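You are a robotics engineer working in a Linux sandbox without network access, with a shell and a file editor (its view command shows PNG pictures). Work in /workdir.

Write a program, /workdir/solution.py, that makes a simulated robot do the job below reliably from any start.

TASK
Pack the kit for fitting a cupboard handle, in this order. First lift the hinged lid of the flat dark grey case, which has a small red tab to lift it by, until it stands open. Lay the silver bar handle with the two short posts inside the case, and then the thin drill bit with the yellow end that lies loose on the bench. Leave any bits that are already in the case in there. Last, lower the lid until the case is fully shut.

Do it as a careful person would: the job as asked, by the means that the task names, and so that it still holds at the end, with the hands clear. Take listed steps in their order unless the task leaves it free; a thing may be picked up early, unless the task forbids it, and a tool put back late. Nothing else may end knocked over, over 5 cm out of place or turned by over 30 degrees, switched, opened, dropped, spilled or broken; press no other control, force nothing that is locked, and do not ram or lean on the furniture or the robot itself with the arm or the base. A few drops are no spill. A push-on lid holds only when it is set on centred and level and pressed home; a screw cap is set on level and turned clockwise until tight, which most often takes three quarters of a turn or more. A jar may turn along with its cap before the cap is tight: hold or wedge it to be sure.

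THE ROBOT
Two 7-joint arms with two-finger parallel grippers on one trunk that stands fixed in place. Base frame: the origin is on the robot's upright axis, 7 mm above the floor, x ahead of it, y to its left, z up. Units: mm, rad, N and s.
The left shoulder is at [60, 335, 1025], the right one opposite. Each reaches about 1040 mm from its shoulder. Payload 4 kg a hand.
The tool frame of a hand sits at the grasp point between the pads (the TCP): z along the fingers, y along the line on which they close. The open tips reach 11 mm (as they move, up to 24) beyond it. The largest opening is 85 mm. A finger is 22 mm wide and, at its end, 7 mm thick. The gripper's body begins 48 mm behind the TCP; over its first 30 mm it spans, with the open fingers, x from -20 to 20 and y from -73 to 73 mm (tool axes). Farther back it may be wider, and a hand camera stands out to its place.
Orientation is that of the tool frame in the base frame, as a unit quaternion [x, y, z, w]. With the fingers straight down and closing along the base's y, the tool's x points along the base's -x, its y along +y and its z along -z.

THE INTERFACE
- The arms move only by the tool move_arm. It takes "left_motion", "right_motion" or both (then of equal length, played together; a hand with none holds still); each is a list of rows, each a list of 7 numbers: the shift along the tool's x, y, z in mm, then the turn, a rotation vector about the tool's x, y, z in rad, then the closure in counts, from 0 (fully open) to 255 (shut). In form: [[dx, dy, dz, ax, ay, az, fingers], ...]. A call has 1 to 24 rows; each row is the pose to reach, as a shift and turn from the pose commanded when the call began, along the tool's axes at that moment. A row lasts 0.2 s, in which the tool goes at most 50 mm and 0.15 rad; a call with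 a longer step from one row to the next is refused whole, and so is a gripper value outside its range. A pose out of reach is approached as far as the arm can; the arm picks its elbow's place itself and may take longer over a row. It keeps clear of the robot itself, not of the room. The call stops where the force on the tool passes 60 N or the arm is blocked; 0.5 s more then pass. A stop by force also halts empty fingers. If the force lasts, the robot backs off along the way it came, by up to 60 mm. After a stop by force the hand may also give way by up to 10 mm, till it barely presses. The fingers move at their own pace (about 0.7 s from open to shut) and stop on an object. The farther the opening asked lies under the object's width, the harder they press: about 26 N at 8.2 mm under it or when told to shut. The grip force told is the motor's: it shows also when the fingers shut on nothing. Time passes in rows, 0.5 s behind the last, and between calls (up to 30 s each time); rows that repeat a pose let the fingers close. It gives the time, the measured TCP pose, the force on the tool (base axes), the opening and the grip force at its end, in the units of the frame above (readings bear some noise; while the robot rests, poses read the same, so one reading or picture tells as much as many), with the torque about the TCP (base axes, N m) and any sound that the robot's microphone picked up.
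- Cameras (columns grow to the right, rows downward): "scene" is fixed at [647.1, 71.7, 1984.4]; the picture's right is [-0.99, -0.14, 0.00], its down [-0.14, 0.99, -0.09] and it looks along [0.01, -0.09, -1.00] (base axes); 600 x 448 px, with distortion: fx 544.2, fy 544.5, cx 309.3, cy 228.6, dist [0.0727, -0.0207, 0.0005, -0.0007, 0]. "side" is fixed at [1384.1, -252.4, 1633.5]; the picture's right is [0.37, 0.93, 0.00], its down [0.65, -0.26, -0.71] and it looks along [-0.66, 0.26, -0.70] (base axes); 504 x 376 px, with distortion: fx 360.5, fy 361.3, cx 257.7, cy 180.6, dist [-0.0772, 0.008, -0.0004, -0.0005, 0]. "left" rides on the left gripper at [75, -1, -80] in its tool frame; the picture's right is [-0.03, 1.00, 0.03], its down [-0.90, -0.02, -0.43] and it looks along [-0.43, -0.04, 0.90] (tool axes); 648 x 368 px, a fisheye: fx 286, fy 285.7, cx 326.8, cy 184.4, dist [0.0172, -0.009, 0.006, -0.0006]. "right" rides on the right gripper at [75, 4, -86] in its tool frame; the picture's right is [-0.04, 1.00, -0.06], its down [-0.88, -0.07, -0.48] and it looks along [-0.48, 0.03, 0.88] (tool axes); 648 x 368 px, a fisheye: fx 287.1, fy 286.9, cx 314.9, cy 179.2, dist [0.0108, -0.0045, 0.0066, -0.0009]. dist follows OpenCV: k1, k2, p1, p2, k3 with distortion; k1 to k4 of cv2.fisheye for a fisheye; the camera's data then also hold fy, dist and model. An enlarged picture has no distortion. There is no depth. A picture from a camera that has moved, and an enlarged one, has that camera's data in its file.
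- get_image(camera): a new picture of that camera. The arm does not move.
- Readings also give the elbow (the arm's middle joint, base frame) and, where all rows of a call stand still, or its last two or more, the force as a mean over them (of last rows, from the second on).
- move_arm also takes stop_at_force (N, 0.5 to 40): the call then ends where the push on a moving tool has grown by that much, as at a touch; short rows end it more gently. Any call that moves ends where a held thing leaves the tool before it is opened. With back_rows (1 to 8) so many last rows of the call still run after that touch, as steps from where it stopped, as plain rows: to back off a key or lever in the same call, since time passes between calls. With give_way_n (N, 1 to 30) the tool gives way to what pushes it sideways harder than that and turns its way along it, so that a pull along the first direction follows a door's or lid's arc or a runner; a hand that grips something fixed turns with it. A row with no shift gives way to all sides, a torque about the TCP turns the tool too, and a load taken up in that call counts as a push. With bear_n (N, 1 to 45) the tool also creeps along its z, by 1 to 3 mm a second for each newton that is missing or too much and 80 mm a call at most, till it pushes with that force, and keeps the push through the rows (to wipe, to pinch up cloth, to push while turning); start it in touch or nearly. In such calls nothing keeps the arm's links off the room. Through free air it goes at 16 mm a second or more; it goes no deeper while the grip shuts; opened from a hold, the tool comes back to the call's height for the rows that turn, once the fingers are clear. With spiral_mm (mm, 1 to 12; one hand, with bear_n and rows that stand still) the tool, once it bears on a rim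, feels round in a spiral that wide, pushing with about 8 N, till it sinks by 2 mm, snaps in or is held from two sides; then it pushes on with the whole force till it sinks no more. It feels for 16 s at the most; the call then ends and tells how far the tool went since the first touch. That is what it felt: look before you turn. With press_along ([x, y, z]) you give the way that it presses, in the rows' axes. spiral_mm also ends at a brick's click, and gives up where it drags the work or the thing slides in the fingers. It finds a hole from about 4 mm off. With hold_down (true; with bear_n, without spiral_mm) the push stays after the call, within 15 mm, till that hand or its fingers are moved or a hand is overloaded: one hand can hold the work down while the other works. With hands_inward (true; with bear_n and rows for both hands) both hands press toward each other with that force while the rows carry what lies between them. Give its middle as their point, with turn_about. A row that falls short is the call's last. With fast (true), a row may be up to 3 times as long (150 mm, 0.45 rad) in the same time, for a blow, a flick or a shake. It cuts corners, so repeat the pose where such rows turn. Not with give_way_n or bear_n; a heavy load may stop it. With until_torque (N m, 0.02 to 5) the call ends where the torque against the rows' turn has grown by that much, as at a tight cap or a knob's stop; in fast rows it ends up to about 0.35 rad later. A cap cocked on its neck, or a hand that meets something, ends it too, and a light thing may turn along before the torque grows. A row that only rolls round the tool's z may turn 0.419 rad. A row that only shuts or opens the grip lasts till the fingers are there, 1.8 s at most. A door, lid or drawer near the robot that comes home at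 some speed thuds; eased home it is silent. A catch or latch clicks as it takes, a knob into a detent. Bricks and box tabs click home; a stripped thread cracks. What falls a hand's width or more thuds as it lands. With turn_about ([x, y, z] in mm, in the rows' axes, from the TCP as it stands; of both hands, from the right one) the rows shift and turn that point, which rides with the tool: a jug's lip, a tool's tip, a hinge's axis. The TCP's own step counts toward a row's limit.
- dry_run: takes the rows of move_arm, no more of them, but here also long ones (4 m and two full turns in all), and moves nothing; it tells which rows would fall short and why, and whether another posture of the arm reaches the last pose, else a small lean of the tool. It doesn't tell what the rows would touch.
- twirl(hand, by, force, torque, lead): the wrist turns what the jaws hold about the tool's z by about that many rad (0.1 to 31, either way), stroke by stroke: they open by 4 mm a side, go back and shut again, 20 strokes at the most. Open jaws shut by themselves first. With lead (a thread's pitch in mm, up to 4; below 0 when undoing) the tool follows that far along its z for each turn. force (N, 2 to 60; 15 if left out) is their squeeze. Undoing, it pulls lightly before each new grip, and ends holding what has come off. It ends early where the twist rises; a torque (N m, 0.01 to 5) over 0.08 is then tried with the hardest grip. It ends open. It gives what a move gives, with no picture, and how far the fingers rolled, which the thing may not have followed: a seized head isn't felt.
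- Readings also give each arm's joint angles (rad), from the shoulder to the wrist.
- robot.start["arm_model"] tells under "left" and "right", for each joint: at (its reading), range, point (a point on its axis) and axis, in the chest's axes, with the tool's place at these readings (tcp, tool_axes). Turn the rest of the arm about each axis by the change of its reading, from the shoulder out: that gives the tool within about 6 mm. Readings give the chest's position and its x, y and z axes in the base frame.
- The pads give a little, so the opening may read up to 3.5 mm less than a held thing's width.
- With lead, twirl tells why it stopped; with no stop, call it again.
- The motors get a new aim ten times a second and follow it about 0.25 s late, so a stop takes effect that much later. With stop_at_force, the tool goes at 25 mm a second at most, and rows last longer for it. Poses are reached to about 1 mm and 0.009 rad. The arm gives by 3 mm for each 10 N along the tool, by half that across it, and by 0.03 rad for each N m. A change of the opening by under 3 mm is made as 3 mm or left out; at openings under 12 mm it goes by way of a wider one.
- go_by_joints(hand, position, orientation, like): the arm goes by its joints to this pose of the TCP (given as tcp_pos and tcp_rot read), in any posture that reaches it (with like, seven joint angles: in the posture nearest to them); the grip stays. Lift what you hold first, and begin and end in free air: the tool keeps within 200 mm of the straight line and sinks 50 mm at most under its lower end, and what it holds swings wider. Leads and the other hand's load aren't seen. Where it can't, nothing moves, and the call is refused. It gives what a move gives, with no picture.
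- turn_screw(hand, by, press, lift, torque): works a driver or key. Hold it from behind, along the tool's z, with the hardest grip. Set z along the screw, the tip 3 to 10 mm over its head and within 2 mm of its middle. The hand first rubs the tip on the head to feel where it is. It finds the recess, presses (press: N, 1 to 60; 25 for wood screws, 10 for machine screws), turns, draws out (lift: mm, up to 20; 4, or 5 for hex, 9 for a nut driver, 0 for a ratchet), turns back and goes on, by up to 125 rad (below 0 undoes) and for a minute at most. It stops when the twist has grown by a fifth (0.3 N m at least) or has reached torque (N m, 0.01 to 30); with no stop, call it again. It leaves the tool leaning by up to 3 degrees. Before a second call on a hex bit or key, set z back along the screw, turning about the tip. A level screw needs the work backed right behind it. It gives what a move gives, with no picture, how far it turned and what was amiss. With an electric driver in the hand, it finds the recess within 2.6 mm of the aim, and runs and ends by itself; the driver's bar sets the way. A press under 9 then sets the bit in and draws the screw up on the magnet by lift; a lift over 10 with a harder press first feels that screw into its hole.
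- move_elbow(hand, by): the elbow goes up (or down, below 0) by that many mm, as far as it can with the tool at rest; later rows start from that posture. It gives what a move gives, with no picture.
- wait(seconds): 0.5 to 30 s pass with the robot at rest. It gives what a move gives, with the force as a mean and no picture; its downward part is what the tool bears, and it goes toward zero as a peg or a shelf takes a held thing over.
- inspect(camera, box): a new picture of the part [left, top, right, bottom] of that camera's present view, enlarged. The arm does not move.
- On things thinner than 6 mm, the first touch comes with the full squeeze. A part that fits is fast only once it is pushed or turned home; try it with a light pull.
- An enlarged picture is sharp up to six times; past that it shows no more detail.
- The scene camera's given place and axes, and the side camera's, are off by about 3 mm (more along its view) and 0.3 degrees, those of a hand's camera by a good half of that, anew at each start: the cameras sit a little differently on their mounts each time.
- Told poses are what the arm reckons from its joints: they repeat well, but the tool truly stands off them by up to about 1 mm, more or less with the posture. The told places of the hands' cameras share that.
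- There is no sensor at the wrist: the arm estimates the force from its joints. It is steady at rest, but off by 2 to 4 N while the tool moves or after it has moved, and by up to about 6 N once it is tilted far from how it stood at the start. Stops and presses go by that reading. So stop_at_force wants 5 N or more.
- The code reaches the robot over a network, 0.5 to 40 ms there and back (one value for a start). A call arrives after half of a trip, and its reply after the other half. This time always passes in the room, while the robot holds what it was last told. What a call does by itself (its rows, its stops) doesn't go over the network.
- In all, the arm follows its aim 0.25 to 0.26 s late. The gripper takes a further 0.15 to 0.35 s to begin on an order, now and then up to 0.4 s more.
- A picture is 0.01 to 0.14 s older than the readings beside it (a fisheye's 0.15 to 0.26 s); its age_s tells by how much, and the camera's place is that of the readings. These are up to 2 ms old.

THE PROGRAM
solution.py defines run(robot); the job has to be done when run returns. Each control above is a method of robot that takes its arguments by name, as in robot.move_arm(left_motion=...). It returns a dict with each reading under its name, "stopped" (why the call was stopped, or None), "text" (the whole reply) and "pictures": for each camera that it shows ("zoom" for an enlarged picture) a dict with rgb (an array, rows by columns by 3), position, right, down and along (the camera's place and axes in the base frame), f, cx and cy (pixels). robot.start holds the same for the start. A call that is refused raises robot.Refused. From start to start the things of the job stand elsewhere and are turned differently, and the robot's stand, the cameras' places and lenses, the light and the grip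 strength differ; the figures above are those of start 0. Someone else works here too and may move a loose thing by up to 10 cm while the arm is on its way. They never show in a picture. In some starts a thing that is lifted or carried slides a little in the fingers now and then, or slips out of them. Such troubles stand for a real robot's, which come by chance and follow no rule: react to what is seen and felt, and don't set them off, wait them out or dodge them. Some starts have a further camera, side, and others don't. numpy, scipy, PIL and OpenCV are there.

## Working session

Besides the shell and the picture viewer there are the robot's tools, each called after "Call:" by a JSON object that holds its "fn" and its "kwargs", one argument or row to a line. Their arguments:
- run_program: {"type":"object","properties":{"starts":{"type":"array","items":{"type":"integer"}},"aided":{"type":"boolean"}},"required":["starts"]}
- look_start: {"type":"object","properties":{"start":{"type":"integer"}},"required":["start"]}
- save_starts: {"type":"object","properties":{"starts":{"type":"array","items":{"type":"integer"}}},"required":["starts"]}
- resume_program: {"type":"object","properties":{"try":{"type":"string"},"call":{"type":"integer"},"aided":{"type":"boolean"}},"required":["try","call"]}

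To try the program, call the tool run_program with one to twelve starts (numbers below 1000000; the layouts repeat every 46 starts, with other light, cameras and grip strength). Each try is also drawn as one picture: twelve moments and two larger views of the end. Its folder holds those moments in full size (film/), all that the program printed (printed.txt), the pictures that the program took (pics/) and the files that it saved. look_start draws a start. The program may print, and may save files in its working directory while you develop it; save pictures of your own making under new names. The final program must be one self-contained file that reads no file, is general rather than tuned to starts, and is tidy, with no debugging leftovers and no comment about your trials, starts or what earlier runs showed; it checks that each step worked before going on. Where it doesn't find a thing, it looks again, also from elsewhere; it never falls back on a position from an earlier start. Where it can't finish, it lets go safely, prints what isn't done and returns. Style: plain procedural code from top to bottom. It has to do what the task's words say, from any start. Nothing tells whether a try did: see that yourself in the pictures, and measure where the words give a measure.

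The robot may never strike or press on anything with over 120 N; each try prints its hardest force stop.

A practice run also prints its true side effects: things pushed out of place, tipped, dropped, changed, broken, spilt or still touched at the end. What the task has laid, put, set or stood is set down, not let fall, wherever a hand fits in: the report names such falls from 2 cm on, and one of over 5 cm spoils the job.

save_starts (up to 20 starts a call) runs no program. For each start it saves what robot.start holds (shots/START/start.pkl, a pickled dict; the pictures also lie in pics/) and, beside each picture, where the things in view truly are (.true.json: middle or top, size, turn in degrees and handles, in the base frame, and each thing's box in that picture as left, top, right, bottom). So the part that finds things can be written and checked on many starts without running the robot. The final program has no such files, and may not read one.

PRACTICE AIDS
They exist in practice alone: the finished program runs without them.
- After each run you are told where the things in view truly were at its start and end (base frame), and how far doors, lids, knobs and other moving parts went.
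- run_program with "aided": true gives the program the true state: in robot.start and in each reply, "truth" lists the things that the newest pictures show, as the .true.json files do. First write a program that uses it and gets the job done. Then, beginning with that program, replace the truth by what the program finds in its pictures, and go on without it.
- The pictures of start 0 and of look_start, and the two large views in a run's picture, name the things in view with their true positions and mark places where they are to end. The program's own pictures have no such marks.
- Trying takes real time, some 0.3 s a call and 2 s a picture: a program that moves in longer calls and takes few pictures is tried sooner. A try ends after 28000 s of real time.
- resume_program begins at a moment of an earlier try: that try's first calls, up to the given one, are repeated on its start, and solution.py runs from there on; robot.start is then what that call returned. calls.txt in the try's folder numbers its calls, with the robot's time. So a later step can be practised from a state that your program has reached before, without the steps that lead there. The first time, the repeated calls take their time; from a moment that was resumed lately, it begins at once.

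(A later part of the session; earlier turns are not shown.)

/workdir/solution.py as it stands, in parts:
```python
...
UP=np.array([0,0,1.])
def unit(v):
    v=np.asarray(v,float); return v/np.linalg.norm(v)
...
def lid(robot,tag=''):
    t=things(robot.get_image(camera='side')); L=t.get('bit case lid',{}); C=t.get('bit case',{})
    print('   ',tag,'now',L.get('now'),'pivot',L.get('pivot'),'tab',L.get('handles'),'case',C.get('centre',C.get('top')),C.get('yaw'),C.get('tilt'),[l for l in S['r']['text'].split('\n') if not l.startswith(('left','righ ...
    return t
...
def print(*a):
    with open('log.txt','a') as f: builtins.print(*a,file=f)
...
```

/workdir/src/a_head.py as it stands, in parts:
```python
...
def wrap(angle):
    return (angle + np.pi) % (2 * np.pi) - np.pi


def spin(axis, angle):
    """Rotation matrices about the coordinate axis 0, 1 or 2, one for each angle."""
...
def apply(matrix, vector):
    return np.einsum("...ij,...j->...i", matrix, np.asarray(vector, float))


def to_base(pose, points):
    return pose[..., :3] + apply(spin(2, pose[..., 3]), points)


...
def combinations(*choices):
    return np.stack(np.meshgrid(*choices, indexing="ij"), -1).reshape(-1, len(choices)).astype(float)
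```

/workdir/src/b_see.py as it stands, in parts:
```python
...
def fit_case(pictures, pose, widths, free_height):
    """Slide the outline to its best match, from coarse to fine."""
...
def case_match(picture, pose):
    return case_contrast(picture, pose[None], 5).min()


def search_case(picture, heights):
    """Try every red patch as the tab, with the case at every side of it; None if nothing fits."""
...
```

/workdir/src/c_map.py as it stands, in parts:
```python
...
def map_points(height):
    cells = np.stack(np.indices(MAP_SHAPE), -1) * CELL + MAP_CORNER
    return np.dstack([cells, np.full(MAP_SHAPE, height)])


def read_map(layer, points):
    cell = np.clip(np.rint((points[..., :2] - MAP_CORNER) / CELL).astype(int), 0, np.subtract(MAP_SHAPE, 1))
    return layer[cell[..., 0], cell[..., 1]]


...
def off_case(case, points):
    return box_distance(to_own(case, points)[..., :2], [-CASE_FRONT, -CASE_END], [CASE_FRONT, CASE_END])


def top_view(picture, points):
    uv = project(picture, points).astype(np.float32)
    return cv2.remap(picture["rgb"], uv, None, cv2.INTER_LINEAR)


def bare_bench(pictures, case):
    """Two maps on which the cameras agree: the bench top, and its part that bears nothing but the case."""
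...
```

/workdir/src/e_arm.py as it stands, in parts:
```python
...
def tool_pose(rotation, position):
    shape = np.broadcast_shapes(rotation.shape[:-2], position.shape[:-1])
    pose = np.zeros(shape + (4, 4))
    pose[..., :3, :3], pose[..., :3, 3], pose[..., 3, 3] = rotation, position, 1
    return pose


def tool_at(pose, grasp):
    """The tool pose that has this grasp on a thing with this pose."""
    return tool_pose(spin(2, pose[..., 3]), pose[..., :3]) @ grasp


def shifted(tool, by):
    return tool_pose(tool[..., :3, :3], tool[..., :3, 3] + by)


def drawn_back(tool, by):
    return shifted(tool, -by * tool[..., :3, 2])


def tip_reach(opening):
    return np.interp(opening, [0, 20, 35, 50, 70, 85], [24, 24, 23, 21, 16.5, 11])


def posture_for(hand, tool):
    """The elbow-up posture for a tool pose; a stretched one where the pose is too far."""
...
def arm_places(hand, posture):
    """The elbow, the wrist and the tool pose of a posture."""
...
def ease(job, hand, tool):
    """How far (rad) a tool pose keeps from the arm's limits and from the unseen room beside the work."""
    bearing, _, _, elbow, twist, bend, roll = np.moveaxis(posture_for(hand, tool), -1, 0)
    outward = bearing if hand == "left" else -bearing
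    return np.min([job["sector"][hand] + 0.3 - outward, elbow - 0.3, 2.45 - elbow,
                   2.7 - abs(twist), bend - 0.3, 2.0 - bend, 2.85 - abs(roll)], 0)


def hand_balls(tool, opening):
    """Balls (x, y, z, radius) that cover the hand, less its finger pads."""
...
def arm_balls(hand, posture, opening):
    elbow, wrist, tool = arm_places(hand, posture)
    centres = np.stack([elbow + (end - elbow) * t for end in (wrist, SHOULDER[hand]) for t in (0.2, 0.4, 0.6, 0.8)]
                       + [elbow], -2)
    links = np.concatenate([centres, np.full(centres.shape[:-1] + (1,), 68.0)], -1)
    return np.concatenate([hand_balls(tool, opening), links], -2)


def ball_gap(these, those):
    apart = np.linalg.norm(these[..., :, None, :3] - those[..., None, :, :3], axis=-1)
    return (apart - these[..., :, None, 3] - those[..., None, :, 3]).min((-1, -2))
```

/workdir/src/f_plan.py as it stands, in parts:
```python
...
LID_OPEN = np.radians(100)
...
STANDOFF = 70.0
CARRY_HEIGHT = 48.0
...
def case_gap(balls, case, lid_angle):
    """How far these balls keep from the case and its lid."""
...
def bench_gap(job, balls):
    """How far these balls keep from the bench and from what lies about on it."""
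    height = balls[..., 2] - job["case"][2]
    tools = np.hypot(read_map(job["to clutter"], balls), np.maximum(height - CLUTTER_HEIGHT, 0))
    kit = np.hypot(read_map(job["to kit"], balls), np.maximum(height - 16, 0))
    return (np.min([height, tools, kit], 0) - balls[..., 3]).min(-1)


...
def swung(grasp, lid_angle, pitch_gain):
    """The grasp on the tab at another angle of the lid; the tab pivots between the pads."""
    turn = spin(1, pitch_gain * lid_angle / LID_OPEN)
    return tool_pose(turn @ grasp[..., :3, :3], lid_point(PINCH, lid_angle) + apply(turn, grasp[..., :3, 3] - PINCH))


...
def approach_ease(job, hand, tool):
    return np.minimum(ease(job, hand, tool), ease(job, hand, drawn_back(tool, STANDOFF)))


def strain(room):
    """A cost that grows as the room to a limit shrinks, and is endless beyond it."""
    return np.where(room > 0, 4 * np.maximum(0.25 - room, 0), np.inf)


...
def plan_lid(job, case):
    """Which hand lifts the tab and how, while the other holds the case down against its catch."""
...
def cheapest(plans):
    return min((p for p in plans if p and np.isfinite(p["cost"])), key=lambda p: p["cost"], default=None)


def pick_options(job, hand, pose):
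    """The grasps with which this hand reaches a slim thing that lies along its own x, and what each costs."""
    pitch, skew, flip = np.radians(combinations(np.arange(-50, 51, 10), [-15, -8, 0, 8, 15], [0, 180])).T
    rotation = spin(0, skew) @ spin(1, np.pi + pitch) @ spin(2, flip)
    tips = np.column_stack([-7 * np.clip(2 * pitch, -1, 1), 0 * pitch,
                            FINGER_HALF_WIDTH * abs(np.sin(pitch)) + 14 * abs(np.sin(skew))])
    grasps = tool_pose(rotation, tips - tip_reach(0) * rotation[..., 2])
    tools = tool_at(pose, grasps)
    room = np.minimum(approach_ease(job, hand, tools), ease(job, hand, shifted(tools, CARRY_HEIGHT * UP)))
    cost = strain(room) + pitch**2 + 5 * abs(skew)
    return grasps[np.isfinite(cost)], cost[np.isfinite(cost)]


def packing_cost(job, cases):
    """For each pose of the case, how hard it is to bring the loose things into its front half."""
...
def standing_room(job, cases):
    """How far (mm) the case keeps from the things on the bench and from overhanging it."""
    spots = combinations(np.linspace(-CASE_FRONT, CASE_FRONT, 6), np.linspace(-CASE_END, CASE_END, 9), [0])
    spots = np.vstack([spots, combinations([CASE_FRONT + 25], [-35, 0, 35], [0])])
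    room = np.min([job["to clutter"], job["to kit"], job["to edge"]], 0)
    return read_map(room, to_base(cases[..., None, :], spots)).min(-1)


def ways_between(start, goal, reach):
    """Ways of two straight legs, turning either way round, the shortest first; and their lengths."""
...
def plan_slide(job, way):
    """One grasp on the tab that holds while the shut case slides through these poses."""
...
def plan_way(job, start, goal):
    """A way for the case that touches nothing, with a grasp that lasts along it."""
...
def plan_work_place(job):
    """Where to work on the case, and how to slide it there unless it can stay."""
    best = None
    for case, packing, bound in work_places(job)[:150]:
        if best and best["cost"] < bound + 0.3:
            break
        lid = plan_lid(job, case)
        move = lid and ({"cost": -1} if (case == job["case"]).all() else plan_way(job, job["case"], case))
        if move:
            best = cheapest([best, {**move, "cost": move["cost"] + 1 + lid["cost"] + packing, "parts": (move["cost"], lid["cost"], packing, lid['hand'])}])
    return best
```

View /workdir/dev/m0.png

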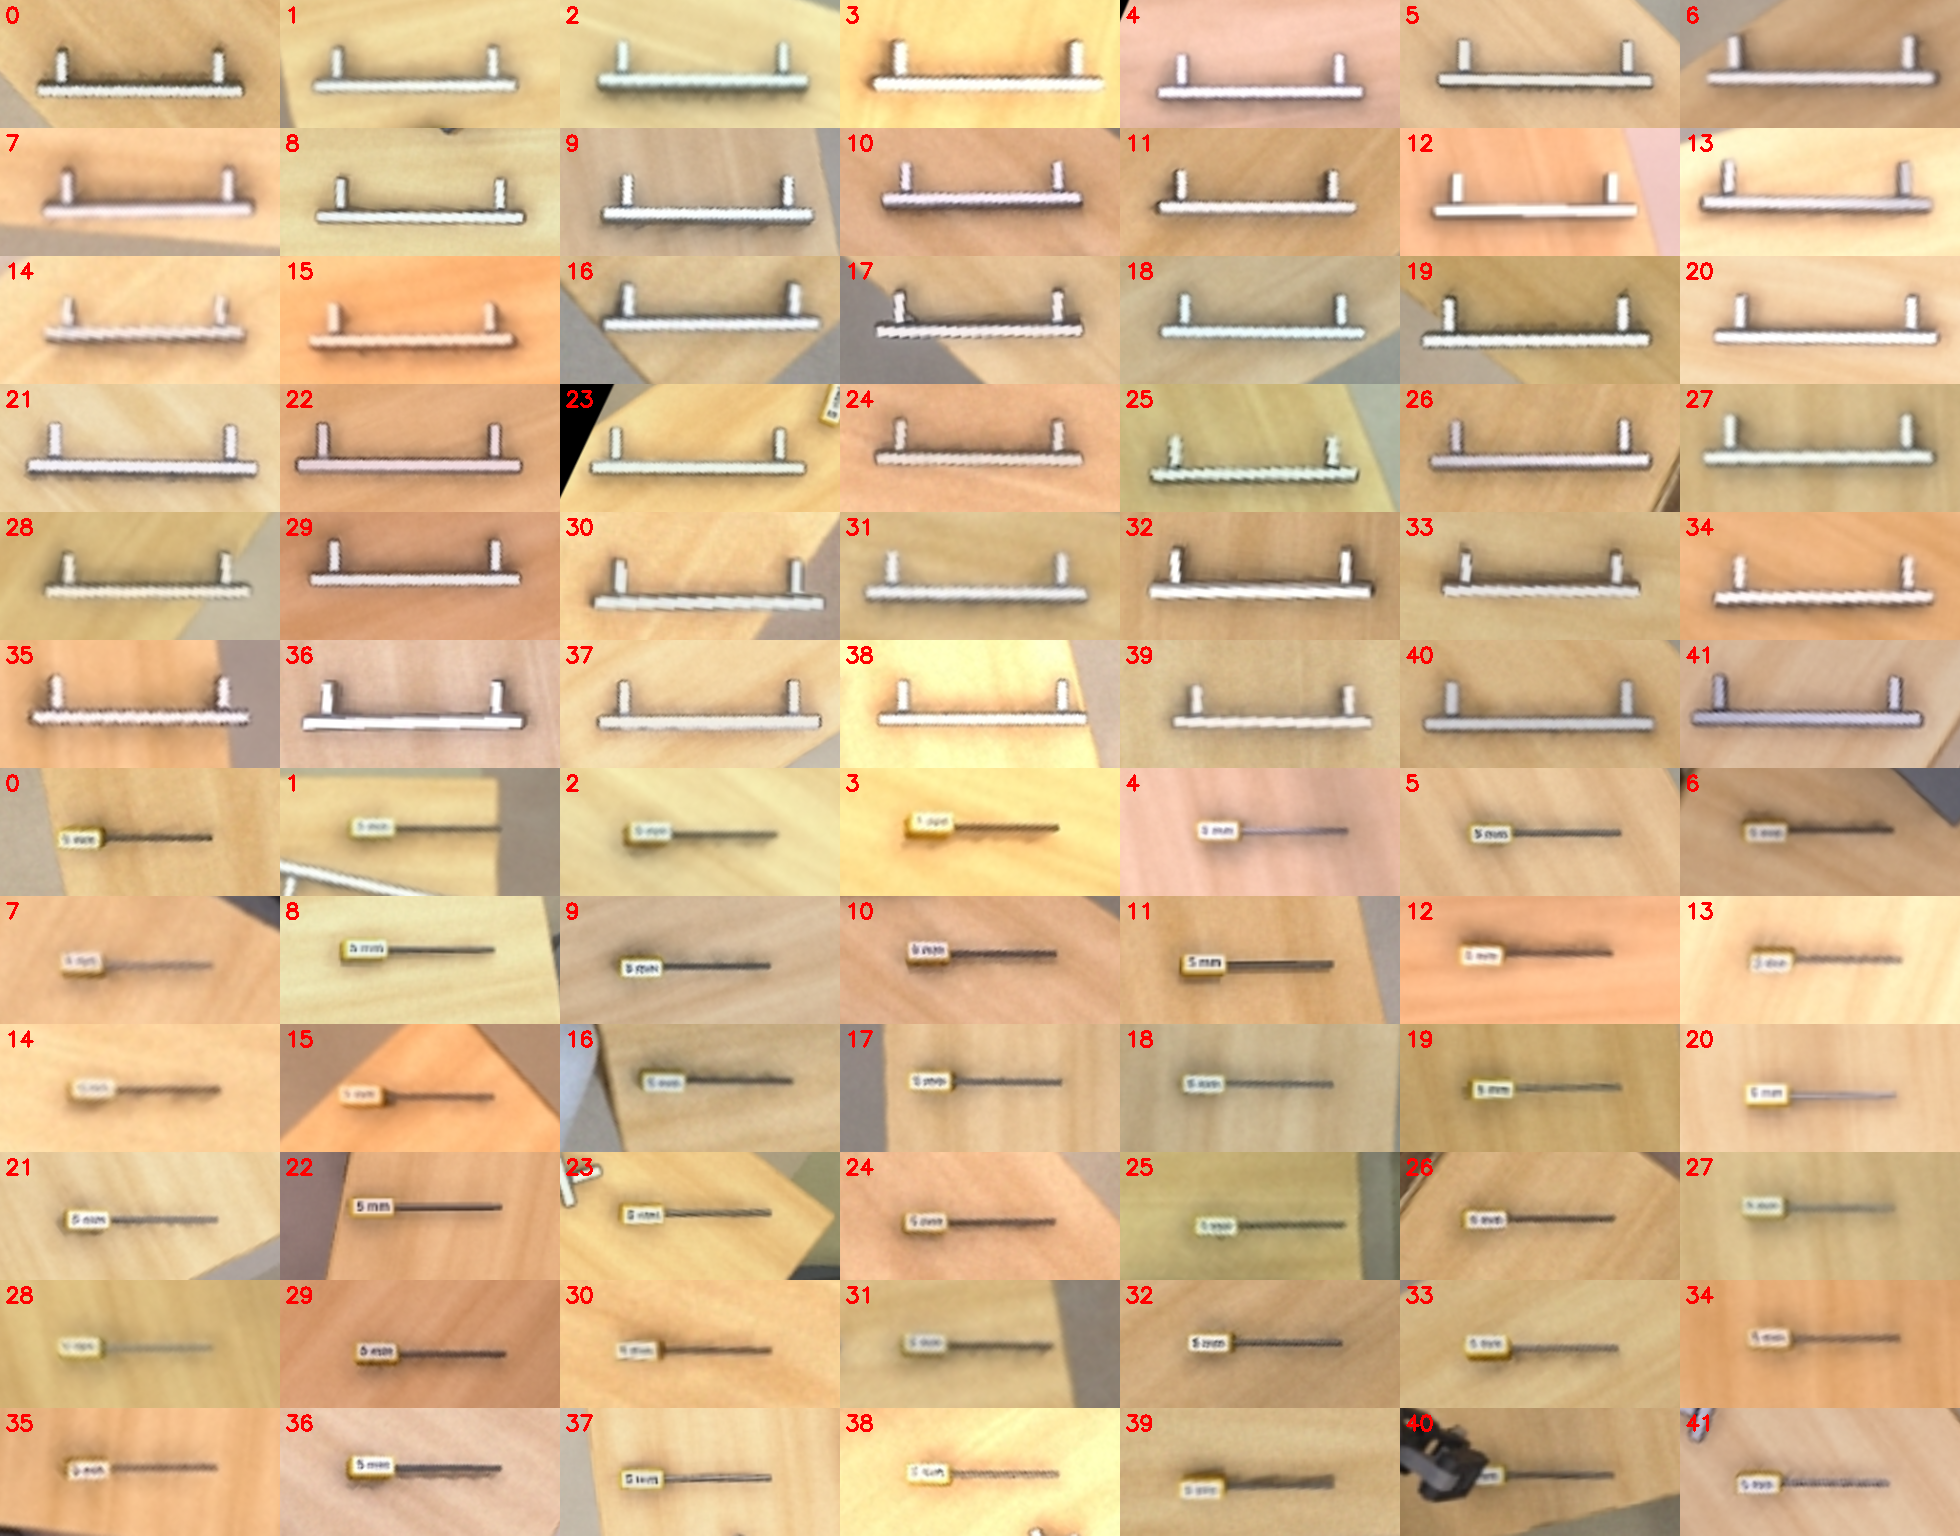

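```bash
cd /workdir; python3 - <<'EOF'
s=open('src/f_plan.py').read()
s=s.replace(''', "parts": (move["cost"], lid["cost"], packing, lid['hand'])}''','}')
s=s.replace("[-15, -8, 0, 8, 15], [0, 180])).T\n    rotation = spin(0, skew)","[-8, 0, 8], [0, 180])).T\n    rotation = spin(0, skew)")
s+='''
def plan_press(job, points):
    """Shut fingertips on each of these points in turn, leaning no more than the reach needs."""
    lean, flip = np.radians(combinations(np.arange(0, 51, 5), [0, 90, -90])).T
    plans = []
    for hand in HANDS:
        toward = SHOULDER[hand] - points[0]
        rotation = spin(2, np.arctan2(toward[1], toward[0])) @ spin(1, np.pi + lean) @ spin(2, flip)
        corner = np.column_stack([-FINGER_HALF_WIDTH * np.cos(flip), 7 * np.sin(flip), 0 * flip]) * (lean > 0)[:, None]
        tools = tool_pose(rotation, points[:, None] - apply(rotation, corner + [0, 0, tip_reach(0)]))
        room = np.minimum(approach_ease(job, hand, tools), ease(job, hand, shifted(tools, 40 * UP))).min(0)
        clear = case_gap(hand_balls(tools, 0), job["case"], job["lid"]).min(0) > (10 if job["lid"] else 0)
        cost = strain(np.where(clear, room, -1)) + lean + abs(flip)
        plans.append({"cost": cost.min(), "hand": hand, "tools": tools[:, cost.argmin()]})
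    return cheapest(plans)


def plan_view(job, point, distance, along, hands=HANDS):
    """A tool pose from which the hand's camera looks down on a point, its wide side along this yaw."""
    lean, roll = np.radians(combinations(np.arange(0, 61, 10), np.arange(-150, 151, 30))).T
    plans = []
    for hand in hands:
        toward = SHOULDER[hand] - point
        rotation = spin(2, np.arctan2(toward[1], toward[0])) @ spin(1, np.pi + lean) @ spin(2, roll)
        tools = tool_pose(rotation, point - apply(rotation, [30, 0, distance]))
        sight = apply(rotation, unit(np.array([-45, 0, distance + 80])))
        clear = case_gap(hand_balls(tools, 85), job["case"], job["lid"]) > 25
        askew = abs(rotation[..., 1] @ [-np.sin(along), np.cos(along), 0])
        cost = strain(np.where(clear, ease(job, hand, tools), -1)) + 3 * np.arccos(-sight[:, 2]) + askew
        plans.append({"cost": cost.min() + (hand not in job["out"]), "hand": hand, "tool": tools[cost.argmin()]})
    return cheapest(plans)


def spots_in_case(job, name):
    """Places for a thing in the case's frame, the best for each yaw, and how much they rest on its contents."""
    body = THINGS[name]["body"]
    fingers = combinations([-12, 0, 12], np.outer([-1, 1], THINGS[name]["width"] / 2 + np.array([3, 9, 15])).ravel(), [0])
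    inner = np.array([CASE_FRONT, CASE_END]) - CASE_WALL
    spots, costs = [], []
    for yaw in np.radians(np.arange(0, 360, 15)):
        poses = combinations(np.arange(-48, 49, 3), np.arange(-100, 101, 5), [CASE_FLOOR], [yaw])
        points = to_base(poses[:, None], np.vstack([body, fingers]))[..., :2]
        to_wall = (inner - abs(points)).min((1, 2))
        under = ndimage.map_coordinates(job["contents"], np.moveaxis((points + inner) / 2, -1, 0), order=1)
        cost = (4 * under[:, :len(body)].mean(1) + 1.5 * under[:, :len(body)].max(1) + 2 * under[:, len(body):].mean(1)
                + strain((to_wall - 3.5) / 30) - 0.004 * poses[:, 0])
        for part in (poses[:, 1] < -30, abs(poses[:, 1]) <= 30, poses[:, 1] > 30):
            best = np.where(part & (poses[:, 0] > -5), cost, np.inf)
            if np.isfinite(best.min()):
                spots.append(poses[best.argmin()])
                costs.append(best.min())
    return np.array(spots), np.array(costs)


def plan_carry(job, name, hand, grasp, goal):
    """A low way over the bench and round the lid; None if there is none."""
    lifted = np.array([job["kit"][name], goal])
    lifted[:, 2] = job["case"][2] + CARRY_HEIGHT
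    ways, lengths = ways_between(*lifted, 220)
    tools = tool_at(ways, grasp)
    load = to_base(ways[:, :, None], THINGS[name]["body"][::4] + 25 * UP)
    load = np.concatenate([load, np.full(load.shape[:-1] + (1,), 25.0)], -1)
    gap = case_gap(np.concatenate([hand_balls(tools, 20), load], -2), job["case"], job["lid"]).min(1)
    over_bench = read_map(job["to edge"], ways)
    cost = (lengths / 300 + strain(np.where(gap > 0, ease(job, hand, tools).min(1) + 0.05, -1)) - np.minimum(gap, 12) / 12
            + np.maximum(110 - over_bench, 0).mean(1) / 10)
    return ways[cost.argmin()] if np.isfinite(cost.min()) else None


def plan_transfer(job, name):
    """Which hand takes a thing, how, and where it lays it in the case."""
    pose, case = job["kit"][name], job["case"]
    spots, spot_cost = spots_in_case(job, name)
    goals = np.column_stack([to_base(case, spots[:, :3]), case[3] + spots[:, 3]])
    options = []
    for hand in HANDS:
        for grasp, grasp_cost in zip(*pick_options(job, hand, pose)):
            tool = tool_at(pose, grasp)
            if case_gap(hand_balls(np.array([tool, drawn_back(tool, STANDOFF)]), 35), case, LID_OPEN).min() < -6:
                continue
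            tools = tool_at(goals, grasp)
            gap = case_gap(hand_balls(tools, 20), case, LID_OPEN)
            room = np.minimum(approach_ease(job, hand, tools), ease(job, hand, shifted(tools, CARRY_HEIGHT * UP)))
            costs = grasp_cost + spot_cost + strain(room) + strain((gap + 8) / 60)
            options += [(c, hand, grasp, goal) for c, goal in zip(costs, goals) if np.isfinite(c)]
    for cost, hand, grasp, goal in sorted(options, key=lambda option: option[0])[:12]:
        way = plan_carry(job, name, hand, grasp, goal)
        if way is not None:
            return {"cost": cost, "hand": hand, "grasp": grasp, "way": way}
    return None


def plan_draw(job, name):
    """Where fingertips can draw a far thing over free bench, so that a hand can then take it."""
    pose = job["case"] if name == "case" else job["kit"][name]
    length, heading = combinations(np.arange(40, 301, 20), np.radians(np.arange(0, 360, 15))).T
    goals = pose + np.column_stack([np.cos(heading), np.sin(heading), 0 * length, 0 * length]) * length[:, None]
    ways = np.linspace(pose, goals, 12, axis=1)
    if name == "case":
        room = standing_room(job, ways)
    else:
        points = to_base(ways[:, :, None], THINGS[name]["body"])
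        room = np.min([read_map(job["to clutter"], points), read_map(job["to edge"], points),
                       read_map(kit_distance(job, but=name), points), off_case(job["case"], points) - 20], 0).min(-1)
    plans = []
    for i in np.flatnonzero((room.min(1) >= min(room[0, 0] - 5, 15)) & (room[:, -1] > 25)):
        if name == "case":
            later = plan_slide(job, goals[i:i + 1])
            later = later["cost"] if later else np.inf
            spot = 30 * unit(goals[i, :3] - pose[:3]) + CASE_TOP * UP
        else:
            later = packing_cost({**job, "kit": {name: goals[i]}}, job["case"][None])[0]
            spot = 3 * unit((pose[:3] - goals[i, :3])) + THINGS[name]["width"] * UP
        press = later < 8 and plan_press(job, ways[i, :, :3] + spot)
        if press:
            plans.append({**press, "cost": press["cost"] + 2 * later + length[i] / 150, "goal": goals[i]})
    return cheapest(plans)

'''
open('src/f_plan.py','w').write(s)
EOF
cat > src/d_things.py <<'EOF'

THINGS = {
    "handle": {"width": 12.0, "body": np.vstack([combinations(np.linspace(-92, 92, 19), [-6, 6], [0]),
                                                combinations([-76, -60, 60, 76], [14, 24, 34], [0])])},
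    "bit": {"width": 16.0, "body": np.vstack([combinations(np.linspace(-17, 17, 5), [-8, 0, 8], [0]),
                                              combinations(np.linspace(25, 103, 10), [0], [0])])},
}


def kit_distance(job, but=None):
    """A map of the distance to the things that are still to be packed."""
    points = map_points(0)[..., :2]
    distance = np.full(MAP_SHAPE, 1000.0)
    for name, pose in job["kit"].items():
        if name != but:
            for spot in to_base(pose, THINGS[name]["body"]):
                distance = np.minimum(distance, np.linalg.norm(points - spot[:2], axis=-1))
    return distance


def case_contents(picture, case):
    """A map of the case's floor in 2 mm cells, from 0 where it is bare to 1 where something lies."""
    x, y = CASE_FRONT - CASE_WALL, CASE_END - CASE_WALL
    cells = combinations(np.arange(-x, x + 1, 2), np.arange(-y, y + 1, 2), [CASE_FLOOR + 8])
    view = top_view(picture, to_base(case, cells).reshape(int(x) + 1, -1, 3)).astype(np.float32)
    floor = np.median(view, (0, 1))
    stands_out = np.maximum(view - floor, 0).max(-1) / (floor.mean() + 30)
    return ndimage.gaussian_filter(ndimage.maximum_filter(np.clip(stands_out - 0.15, 0, 1), 3), 1)

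EOF
cat > src/g_move.py <<'EOF'

# ---------------------------------------------------------------- moving

def call(job, control, **arguments):
    reply = getattr(job["robot"], control)(**arguments)
    job["reading"].update(reply)
    return reply


def photo(job, camera):
    return call(job, "get_image", camera=camera)["pictures"][camera]


def reading(job, hand, name):
    return np.array(job["reading"][f"{hand}_{name}"], float)


def tool_now(job, hand):
    return tool_pose(Rotation.from_quat(reading(job, hand, "tcp_rot")).as_matrix(), reading(job, hand, "tcp_pos"))


def posture_now(job, hand):
    return JOINT_SIGNS[hand] * reading(job, hand, "joint angles")


def motion_row(job, hand, start, tool):
    change = np.linalg.inv(start) @ tool
    closure = round(3 * (85 - job["opening"][hand]))
    return np.r_[change[:3, 3], Rotation.from_matrix(change[:3, :3]).as_rotvec(), closure].tolist()


def move(job, hand, tools, step=25.0, **options):
    """Move in straight lines through these tool poses; False if the robot stopped on the way."""
    path = [tool_now(job, hand)]
    for tool in tools:
        last = path[-1]
        shift, turn = tool[:3, 3] - last[:3, 3], Rotation.from_matrix(last[:3, :3].T @ tool[:3, :3]).as_rotvec()
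        count = int(max(np.linalg.norm(shift), 220 * np.linalg.norm(turn)) / step) + 1
        path += [tool_pose(last[:3, :3] @ Rotation.from_rotvec(turn * t).as_matrix(), last[:3, 3] + shift * t)
                 for t in np.linspace(0, 1, count + 1)[1:]]
    for first in range(1, len(path), 24):
        rows = [motion_row(job, hand, path[first - 1], tool) for tool in path[first:first + 24]]
        if call(job, "move_arm", **{f"{hand}_motion": rows}, **options)["stopped"]:
            return False
    return True


def nudge(job, shifts, count=1):
    """Shift the aims of one hand or both, together."""
    motions = {}
    for hand, shift in shifts.items():
        tool = tool_now(job, hand)
        motions[f"{hand}_motion"] = [motion_row(job, hand, tool, shifted(tool, shift * t))
                                     for t in np.linspace(0, 1, count + 1)[1:]]
    return not call(job, "move_arm", **motions)["stopped"]


def grip(job, hand, opening):
    """Ask for an opening; gives the one that the fingers reached."""
    if opening != job["opening"][hand]:
        job["opening"][hand] = opening
        nudge(job, {hand: np.zeros(3)})
    return reading(job, hand, "opening")


def swing_joints(job, hand, goal, splits=3):
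    """Go to a posture by the joints, in shorter stages where the robot refuses a long one."""
    tool = arm_places(hand, goal)[2]
    try:
        return not call(job, "go_by_joints", hand=hand, position=tool[:3, 3].tolist(),
                        orientation=Rotation.from_matrix(tool[:3, :3]).as_quat().tolist(),
                        like=(JOINT_SIGNS[hand] * goal).tolist())["stopped"]
    except job["robot"].Refused:
        if not splits:
            return move(job, hand, [tool])
    middle = (posture_now(job, hand) + goal) / 2
    return swing_joints(job, hand, middle, splits - 1) and swing_joints(job, hand, goal, splits - 1)


def fly(job, hand, goal):
    """Take an empty hand through free air to a posture, raising the arm as far as that needs."""
    start = posture_now(job, hand)
    other = arm_balls(OTHER[hand], posture_now(job, OTHER[hand]), 60)
    opening = job["opening"][hand]
    routes = []
    for first, last in combinations([0, 0.15, 0.35, 0.6], [0, 0.15, 0.35, 0.6]):
        raised = [q - by * np.eye(7)[1] for q, by in ((start, first), (goal, last)) if by and q[1] - by > -0.3]
        stops = [start, *raised, goal]
        path = np.vstack([np.linspace(a, b, 25) for a, b in zip(stops, stops[1:])])
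        tools = arm_places(hand, path)[2]
        tips = np.stack([tools @ [0, s * (opening / 2 + 5), 10, 1] for s in (-1, 1)], 1) * [1, 1, 1, 16]
        balls = np.concatenate([arm_balls(hand, path, opening), tips], 1)
        gap = np.min([case_gap(balls, job["case"], job["lid"]), bench_gap(job, balls), ball_gap(balls, other)], 0)
        from_ends = np.linalg.norm(tools[:, None, :3, 3] - tools[[0, -1], :3, 3], axis=-1)
        wanted = np.minimum((gap[[0, -1]] - 5 + 0.1 * from_ends).min(1), 40)
        routes.append({"cost": max((wanted - gap).max(), 0) + 3 * len(raised) + 5 * (first + last), "stops": stops[1:]})
    return all(swing_joints(job, hand, stop) for stop in cheapest(routes)["stops"])


def park(job, hand):
    """Fold an arm up beside its shoulder, clear of the work."""
    if hand in job["out"]:
        fly(job, hand, np.array([job["rest"][hand], -0.2, 0, 1.65, 0, 1.65, 0]))
        job["out"].discard(hand)


def reach_out(job, hand, tool, opening, alone=True):
    if alone:
        park(job, OTHER[hand])
    job["out"].add(hand)
    arrived = fly(job, hand, posture_for(hand, tool))
    grip(job, hand, opening)
    return arrived


def touch_down(job, hand, tool, above, below):
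    """Lower the tool onto something near this pose; gives how far over the pose it touched, or None."""
    move(job, hand, [shifted(tool, above * UP)], step=15)
    if move(job, hand, [shifted(tool, -below * UP)], step=3, stop_at_force=7):
        return None
    return tool_now(job, hand)[2, 3] - tool[2, 3]

EOF
cat > src/h_job.py <<'EOF'

# ---------------------------------------------------------------- the job

def note_places(job):
    """Bring up to date what follows from the places of the things."""
    job["to kit"] = kit_distance(job)
    for hand, sign in zip(HANDS, (1, -1)):
        places = np.array([pose[:3] for pose in (job["case"], *job["kit"].values())]) - SHOULDER[hand]
        job["sector"][hand] = max(job["sector"][hand], *(sign * np.arctan2(places[:, 1], places[:, 0])))


def survey(job):
    pictures = list(job["reading"]["pictures"].values())
    case = search_case(job["reading"]["pictures"]["scene"], np.arange(700, 1001, 50))
    job["case"] = fit_case(pictures, case, (10, 5, 2.5), True)
    for name in THINGS:
        job["kit"][name] = find_thing(job, name, pictures[0], job["case"], 600)
    top, bare = bare_bench(pictures, job["case"])
    for hand, sign in zip(HANDS, (1, -1)):
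        places = np.array([reading(job, hand, "tcp_pos"), job["case"][:3], *[p[:3] for p in job["kit"].values()]]) - SHOULDER[hand]
        bearings = np.arctan2(places[:, 1], places[:, 0])
        job["rest"][hand] = np.clip(0, bearings.min(), bearings.max())
        job["sector"][hand] = (sign * bearings).max()
    note_places(job)
    job["to clutter"] = ndimage.distance_transform_edt(~top | bare | (job["to kit"] < 25)) * CELL
    job["to edge"] = ndimage.distance_transform_edt(ndimage.binary_dilation(top, iterations=5)) * CELL
    return True


def check_case(job, hand):
    """Measure the shut case with this hand's camera; False if it isn't about where it was taken to be."""
    picture, before = photo(job, hand), job["case"]
    case = fit_case([picture], before, (8, 4, 1.5), False)
    if case_match(picture, case) < 0.25:
        case = search_case(picture, before[2:3])
    if case is None:
        park(job, hand)
        case = search_case(photo(job, "scene"), before[2:3])
    if case is None:
        return False
    job["case"] = np.r_[case[:3], before[3] + wrap(case[3] - before[3])]
    note_places(job)
    return np.linalg.norm((job["case"] - before) * [1, 1, 1, 150]) < 25


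def feel_height(job):
    """Touch the lid, which tells the height of the bench."""
    for _ in range(3):
        plan = plan_press(job, to_base(job["case"], [[0, 0, CASE_TOP]]))
        if not plan:
            return False
        hand, tool = plan["hand"], plan["tools"][0]
        reach_out(job, hand, drawn_back(tool, STANDOFF), 0)
        over = touch_down(job, hand, tool, 20, 20)
        move(job, hand, [drawn_back(tool, STANDOFF)])
        if over is not None:
            job["case"][2] += over
            return True
        grip(job, hand, 85)
        check_case(job, hand)
    return False


def take_tab(job, hand, pinch):
    """Pinch the tab of the shut case by its sides."""
    reach_out(job, hand, drawn_back(tool_at(job["case"], pinch), STANDOFF), 85)
    if not check_case(job, hand):
        return False
    grip(job, hand, 68)
    tool, beside = tool_at(job["case"], np.array([pinch, shifted(pinch, [5, 0, 0])]))
    move(job, hand, [drawn_back(beside, 28)])
    if move(job, hand, [beside, tool], step=5, stop_at_force=10) and abs(grip(job, hand, 0) - TAB_WIDTH) < 7:
        return True
    let_go(job, hand)
    return False


def let_go(job, hand, back=STANDOFF):
    grip(job, hand, min(reading(job, hand, "opening") + 18, 85))
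    move(job, hand, [drawn_back(tool_now(job, hand), back)], step=15)


def slide_case(job, plan):
    """Slide the shut case over the bench by its tab."""
    hand, way = plan["hand"], plan["way"]
    if not take_tab(job, hand, plan["pinch"]):
        return False
    error = job["case"] - way[0]
    way = way + np.outer(np.linspace(1, 0, len(way)), np.r_[error[:3], wrap(error[3])])
    way[:, 2] = job["case"][2]
    job["trail"].append(("slide", way[0]))
    arrived = move(job, hand, tool_at(way, plan["pinch"]), step=12)
    held = tool_now(job, hand) @ np.linalg.inv(plan["pinch"])
    job["case"] = np.r_[held[:2, 3], way[0, 2], np.arctan2(held[1, 0], held[0, 0])]
    let_go(job, hand)
    return arrived


def draw_along(job, plan):
    """Set the shut fingertips on a thing and draw it over the bench."""
    hand, tools = plan["hand"], plan["tools"]
    reach_out(job, hand, drawn_back(tools[0], STANDOFF), 0)
    over = touch_down(job, hand, tools[0], 12, 9)
    if over is not None:
        down = (-UP @ tools[0, :3, :3]).tolist()
        move(job, hand, [tool_now(job, hand), *shifted(tools[1:], over * UP)], step=8, bear_n=12, press_along=down)
    move(job, hand, [shifted(tool_now(job, hand), 45 * UP)], step=15)
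    return over is not None


def bring_case_near(job):
    """Slide the case to where both hands can work on it, unless they can as it stands."""
    for _ in range(6):
        if job["trail"] and plan_lid(job, job["case"]):
            return True
        plan = plan_work_place(job)
        if plan and "way" not in plan:
            return True
        if plan:
            slide_case(job, plan)
            continue
        plan = plan_draw(job, "case")
        if not plan:
            return False
        if draw_along(job, plan):
            job["trail"].append(("draw", job["case"]))
            job["case"] = plan["goal"]
        grip(job, plan["hand"], 85)
        check_case(job, plan["hand"])
    return False


def release_catch(job, hand):
    """Lift the pinched tab while the other hand's fingertips hold the front wall down by friction."""
    helper = OTHER[hand]
    front = apply(spin(2, job["case"][3]), [1, 0, 0])
    rest = {h: (reading(job, h, "tcp_pos"), reading(job, h, "force")) for h in HANDS}
    spent = {h: np.zeros(3) for h in HANDS}
    released = False
    for _ in range(40):
        moved = {h: reading(job, h, "tcp_pos") - rest[h][0] for h in HANDS}
        lift = (rest[hand][1] - reading(job, hand, "force"))[2]
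        push = (reading(job, helper, "force") - rest[helper][1]) @ front
        log('lift %.1f push %.1f' % (lift, push), moved[hand], moved[helper], reading(job, helper, "force") - rest[helper][1])
        released = moved[hand][2] > 13 and lift < 6 and push > 10
        if released or moved[hand][2] > 26 or lift > 45:
            break
        pull = np.clip(0.5 * (np.clip(9 + lift, 18, 45) - push), -2, 5)
        shifts = {hand: 0.9 * pull * front + (2.5 if push > 12 else 0) * UP,
                  helper: np.clip(-0.8 * (moved[helper] + 5 * front), -6, 6) - 0.4 * pull * front}
        if not nudge(job, shifts):
            return False
        spent = {h: spent[h] + shifts[h] for h in HANDS}
    nudge(job, {hand: 18 * released * UP - spent[hand], helper: -spent[helper]}, 6)
    return released


def look_into_case(job):
    """Look down into the open case."""
    plan = plan_view(job, job["case"][:3], 170, job["case"][3] + np.pi / 2)
    reach_out(job, plan["hand"], plan["tool"], 85)
    picture = photo(job, plan["hand"])
    job["case"] = fit_open_case(job, picture)
    job["contents"] = case_contents(picture, job["case"])
    return picture


def open_lid(job):
    for _ in range(4):
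        if not bring_case_near(job):
            return False
        plan = plan_lid(job, job["case"])
        hand, helper = plan["hand"], OTHER[plan["hand"]]
        if not take_tab(job, hand, plan["pinch"]):
            continue
        case = job["case"]
        near, far = (tool_at(case, shifted(plan["brace"], [by, 0, 0])) for by in (5, 50))
        nudge(job, {hand: 5 * UP})
        reach_out(job, helper, shifted(far, 40 * UP), 0, alone=False)
        move(job, helper, [far], step=15)
        released = move(job, helper, [near], step=5, stop_at_force=12) and release_catch(job, hand)
        move(job, helper, [far, shifted(far, 40 * UP)], step=12)
        arc = tool_at(case, swung(plan["pinch"], np.radians(np.arange(8, 101, 4)), plan["gain"]))
        if released:
            grip(job, hand, TAB_WIDTH - 5)
            released = move(job, hand, arc[:4], step=15)
            photo(job, helper)
        park(job, helper)
        if released and move(job, hand, arc[4:], step=15):
            job["lid"], job["lifting"] = LID_OPEN, plan
            let_go(job, hand, 45)
            look_into_case(job)
            return True
        let_go(job, hand)
    return False


def pack(job, name):
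    width = THINGS[name]["width"]
    for _ in range(8):
        note_places(job)
        pose = job["kit"][name]
        plan = plan_transfer(job, name)
        if not plan:
            plan = plan_draw(job, name)
            if not plan:
                return False
            hand = plan["hand"]
            reach_out(job, hand, drawn_back(plan["tools"][0], STANDOFF), 85)
            job["kit"][name] = find_thing(job, name, photo(job, hand), pose, 130)
            plan = plan_draw(job, name)
            draw_along(job, plan)
            grip(job, hand, 85)
            job["kit"][name] = find_thing(job, name, photo(job, hand), pose, 130)
            continue
        hand, grasp = plan["hand"], plan["grasp"]
        reach_out(job, hand, drawn_back(tool_at(pose, grasp), STANDOFF), 85)
        job["kit"][name] = seen = find_thing(job, name, photo(job, hand), pose, 130)
        if np.linalg.norm(np.r_[(seen - pose)[:2], 100 * wrap(seen[3] - pose[3])]) > 20:
            continue
        grip(job, hand, width + 24)
        tool = tool_at(seen, grasp)
        over = touch_down(job, hand, tool, 20, 6)
        log('touch', over, reading(job, hand, "force"))
        nudge(job, {hand: 3.5 * UP})
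        log('backed', tool_now(job, hand)[2, 3] - tool[2, 3], reading(job, hand, "force"))
        held = abs(grip(job, hand, 0) - width) < 5
        way = tool_at(plan["way"], grasp)
        if held and move(job, hand, [shifted(tool, CARRY_HEIGHT * UP)], step=12) and move(job, hand, way[1:]):
            photo(job, hand)
            tool = shifted(way[-1], (CASE_FLOOR - CARRY_HEIGHT) * UP)
            over = touch_down(job, hand, tool, CARRY_HEIGHT - CASE_FLOOR, 5)
            log('laid', over, reading(job, hand, "force"))
            grip(job, hand, width + 8)
            move(job, hand, [drawn_back(tool_now(job, hand), STANDOFF)], step=12)
            look_into_case(job)
            del job["kit"][name]
            return True
        let_go(job, hand, 40)
        grip(job, hand, 85)
        job["kit"][name] = find_thing(job, name, photo(job, hand), pose, 130)
    return False


def shut_lid(job):
    plan = job["lifting"]
    hand = plan["hand"]
    arc = swung(plan["pinch"], np.radians(np.r_[100:3:-4, 2]), plan["gain"])
    reach_out(job, hand, drawn_back(tool_at(job["case"], arc[0]), 45), 75)
    job["case"] = fit_open_case(job, photo(job, hand))
    arc = tool_at(job["case"], arc)
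    move(job, hand, arc[:1], step=5, stop_at_force=10)
    grip(job, hand, TAB_WIDTH - 5)
    move(job, hand, arc[1:-3], step=15)
    move(job, hand, arc[-3:], step=5)
    job["lid"] = 0.0
    let_go(job, hand)
    plan = plan_press(job, to_base(job["case"], [[CASE_FRONT - 18, 0, CASE_TOP]]))
    hand, tool = plan["hand"], plan["tools"][0]
    reach_out(job, hand, drawn_back(tool, STANDOFF), 0)
    over = touch_down(job, hand, tool, 20, 5)
    for force in (20, 32, 45):
        move(job, hand, [tool_now(job, hand)] * 6, bear_n=force, press_along=(-UP @ tool[:3, :3]).tolist())
        log('pressed', over, tool_now(job, hand)[2, 3] - tool[2, 3])
        over = tool_now(job, hand)[2, 3] - tool[2, 3]
        if over < 1.5:
            break
    move(job, hand, [drawn_back(tool, STANDOFF + 20)], step=15)
    return over < 1.5


def put_case_back(job):
    note_places(job)
    for kind, goal in job["trail"][::-1]:
        if kind == "slide":
            slide_case(job, plan_way(job, job["case"], goal))
        else:
            check_case(job, next(iter(job["out"])))
            spot = 30 * unit(goal[:3] - job["case"][:3]) + CASE_TOP * UP
            draw_along(job, plan_press(job, np.linspace(job["case"][:3], goal[:3], 12) + spot))
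            job["case"] = goal
    return True


def run(robot):
    job = {"robot": robot, "reading": dict(robot.start), "opening": dict.fromkeys(HANDS, 85), "out": set(HANDS),
           "lid": 0.0, "kit": {}, "rest": {}, "sector": {}, "trail": []}
    steps = [("survey", survey), ("feel", feel_height), ("open", open_lid), ("handle", lambda j: pack(j, "handle")),
             ("bit", lambda j: pack(j, "bit")), ("shut", shut_lid), ("back", put_case_back)]
    for name, step in steps:
        log('=== STEP', name)
        if not step(job):
            print("not done:", name)
            break
    for hand in HANDS:
        park(job, hand)
EOF
cat > dev/tail.py <<'EOF'

# ---- development instrumentation
import pickle as _pk, time as _time
np.set_printoptions(precision=1, suppress=True, linewidth=220)
_D = {"n": 0, "truth": {}, "step": "", "calls": 0}
def log(*a):
    if a and a[0] == '=== STEP': _D["step"] = a[1]
    with open('log.txt', 'a') as f: print(*a, file=f)
def _tcase():
    T = _D["truth"]; C = T.get('bit case'); L = T.get('bit case lid')
    if not C or not L: return None
    c = np.array(C['top']); f = c - np.array(L['pivot']); y0 = np.arctan2(f[1], f[0]); y = np.radians(C['yaw'] + 90)
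    if abs(wrap(y - y0)) > 1.5: y = wrap(y + np.pi)
    return np.array([c[0], c[1], c[2] - 4, y])
def _tthing(name, things=None):
    things = things or _D["all"]
    if name == 'handle':
        t = [t for t in things if t['name'] == 'bar handle']
        if not t: return None
        t = t[0]; p = np.array([*t['centre'][:2], t['foot_top_z'][0], np.radians(t['yaw'])]); p[:3] = to_base(p, [0, -(t['size'][1] - t['size'][2]) / 2, 0]); return p
    t = [t for t in things if t['name'] == 'drill bit']
    if not t: return None
    c = _tcase()
    t = max(t, key=lambda t: off_case(c, np.array(t['centre']))); p = np.array([*t['centre'][:2], t['foot_top_z'][0], np.radians(t['yaw'])]); p[:3] = to_base(p, [-43, 0, 0]); return p
def _take(reply):
    if reply.get('truth') and reply.get('pictures'):
        _D["all"] = reply['truth']; _D["truth"].update({t['name']: t for t in reply['truth']})
_call = call
def call(job, control, **a):
    if not _D["calls"]: _D["t0"] = _time.time()
    _D["calls"] += 1
    hs = [a['hand']] if 'hand' in a else [h for h in HANDS if h + '_motion' in a]
    try: r = _call(job, control, **a)
    except job["robot"].Refused as e:
        log('  REFUSED', control, hs, e); raise
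    _take(r)
    notes = [l for l in r['text'].split('\n') if l and not l.startswith(('left_', 'right_', 'chest', 'time', 'left joints', 'right joints'))]
    if r.get('pictures'):
        _D["n"] += 1
        for c, p in r['pictures'].items():
            _pk.dump({'picture': p, 'truth': r.get('truth'), 'step': _D["step"], 'camera': c, 'case': job.get('case'), 'kit': dict(job['kit']), 'lid': job['lid'], 'opening': dict(job['opening'])}, open('view%02d.pkl' % _D["n"], 'wb'))
        T = _D["truth"]
        log('  PIC', _D["n"], a, 'true case', _tcase() is not None and _tcase() * [1, 1, 1, 57.3], 'lid', T.get('bit case lid', {}).get('now'), [(t['name'][:5], t['centre'], t['yaw'], t['tilt']) for t in r.get('truth') or [] if t['name'] in ('bar handle', 'drill bit')])
    for h in hs:
        extra = {k: v for k, v in a.items() if k in ('stop_at_force', 'bear_n')}
        q = posture_now(job, h)
        if control == 'go_by_joints': extra = {'dq': round(float(abs(reading(job, h, 'joint angles') - a['like']).max()), 2)}
        log('  %d %s %s n%d t%.0f' % (_D["calls"], control[:4], h[0], len(a.get(h + '_motion', [])), r['time_s']), reading(job, h, 'tcp_pos'), 'F', reading(job, h, 'force'), 'w', r[h + '_opening'], r[h + '_finger_force'], 'q', q, extra or '', notes or '')
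    return r
def _wrapf(name):
    f = globals()[name]
    def g(job, *a, **k):
        t = _time.time(); r = f(job, *a, **k)
        if name.startswith('plan'):
            log(name, [x for x in a if isinstance(x, str)], r and {k: (round(float(v), 2) if np.ndim(v) == 0 and not isinstance(v, str) else v if isinstance(v, str) else (v[-1] * [1, 1, 1, 57.3] if k == 'way' else v * [1, 1, 1, 57.3] if k == 'goal' else np.round(np.reshape(v, (-1, 4, 4))[0, :3, 2], 2).tolist())) for k, v in r.items()}, '%.1fs' % (_time.time() - t))
        else: log(name, [x for x in a if isinstance(x, str)], '->', r if not isinstance(r, dict) else '', 'case', job['case'] * [1, 1, 1, 57.3] if job.get('case') is not None else None, 'real %.0f' % (_time.time() - _D.get('t0', t)))
        return r
    globals()[name] = g
for _n in ('plan_work_place', 'plan_transfer', 'plan_draw', 'check_case', 'feel_height', 'take_tab', 'slide_case', 'release_catch', 'survey', 'draw_along', 'put_case_back', 'look_into_case'): _wrapf(_n)
_run = run
def run(robot):
    _D.update({"n": 0, "truth": {}, "step": "", "calls": 0, "all": []}); _take(robot.start); _run(robot)
EOF
cat > dev/aid.py <<'EOF'
def find_thing(job, name, picture, near, radius):
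    p = _tthing(name)
    if p is None or (name=='bit' and off_case(_tcase(), p[:3])<0):
        photo(job,'side'); p = _tthing(name)
    return p
def fit_open_case(job, picture):
    c = _tcase(); c[2] = job['case'][2]; return c
EOF
cat > dev/build.sh <<'EOF'
#!/bin/bash
cd /workdir; cat src/[a-y]_*.py "$@" > solution.py; python3 -c "import ast;ast.parse(open('solution.py').read())"; wc -l solution.py
EOF
chmod +x dev/build.sh; dev/build.sh dev/tail.py dev/aid.py
```

```text
1160 solution.py
```

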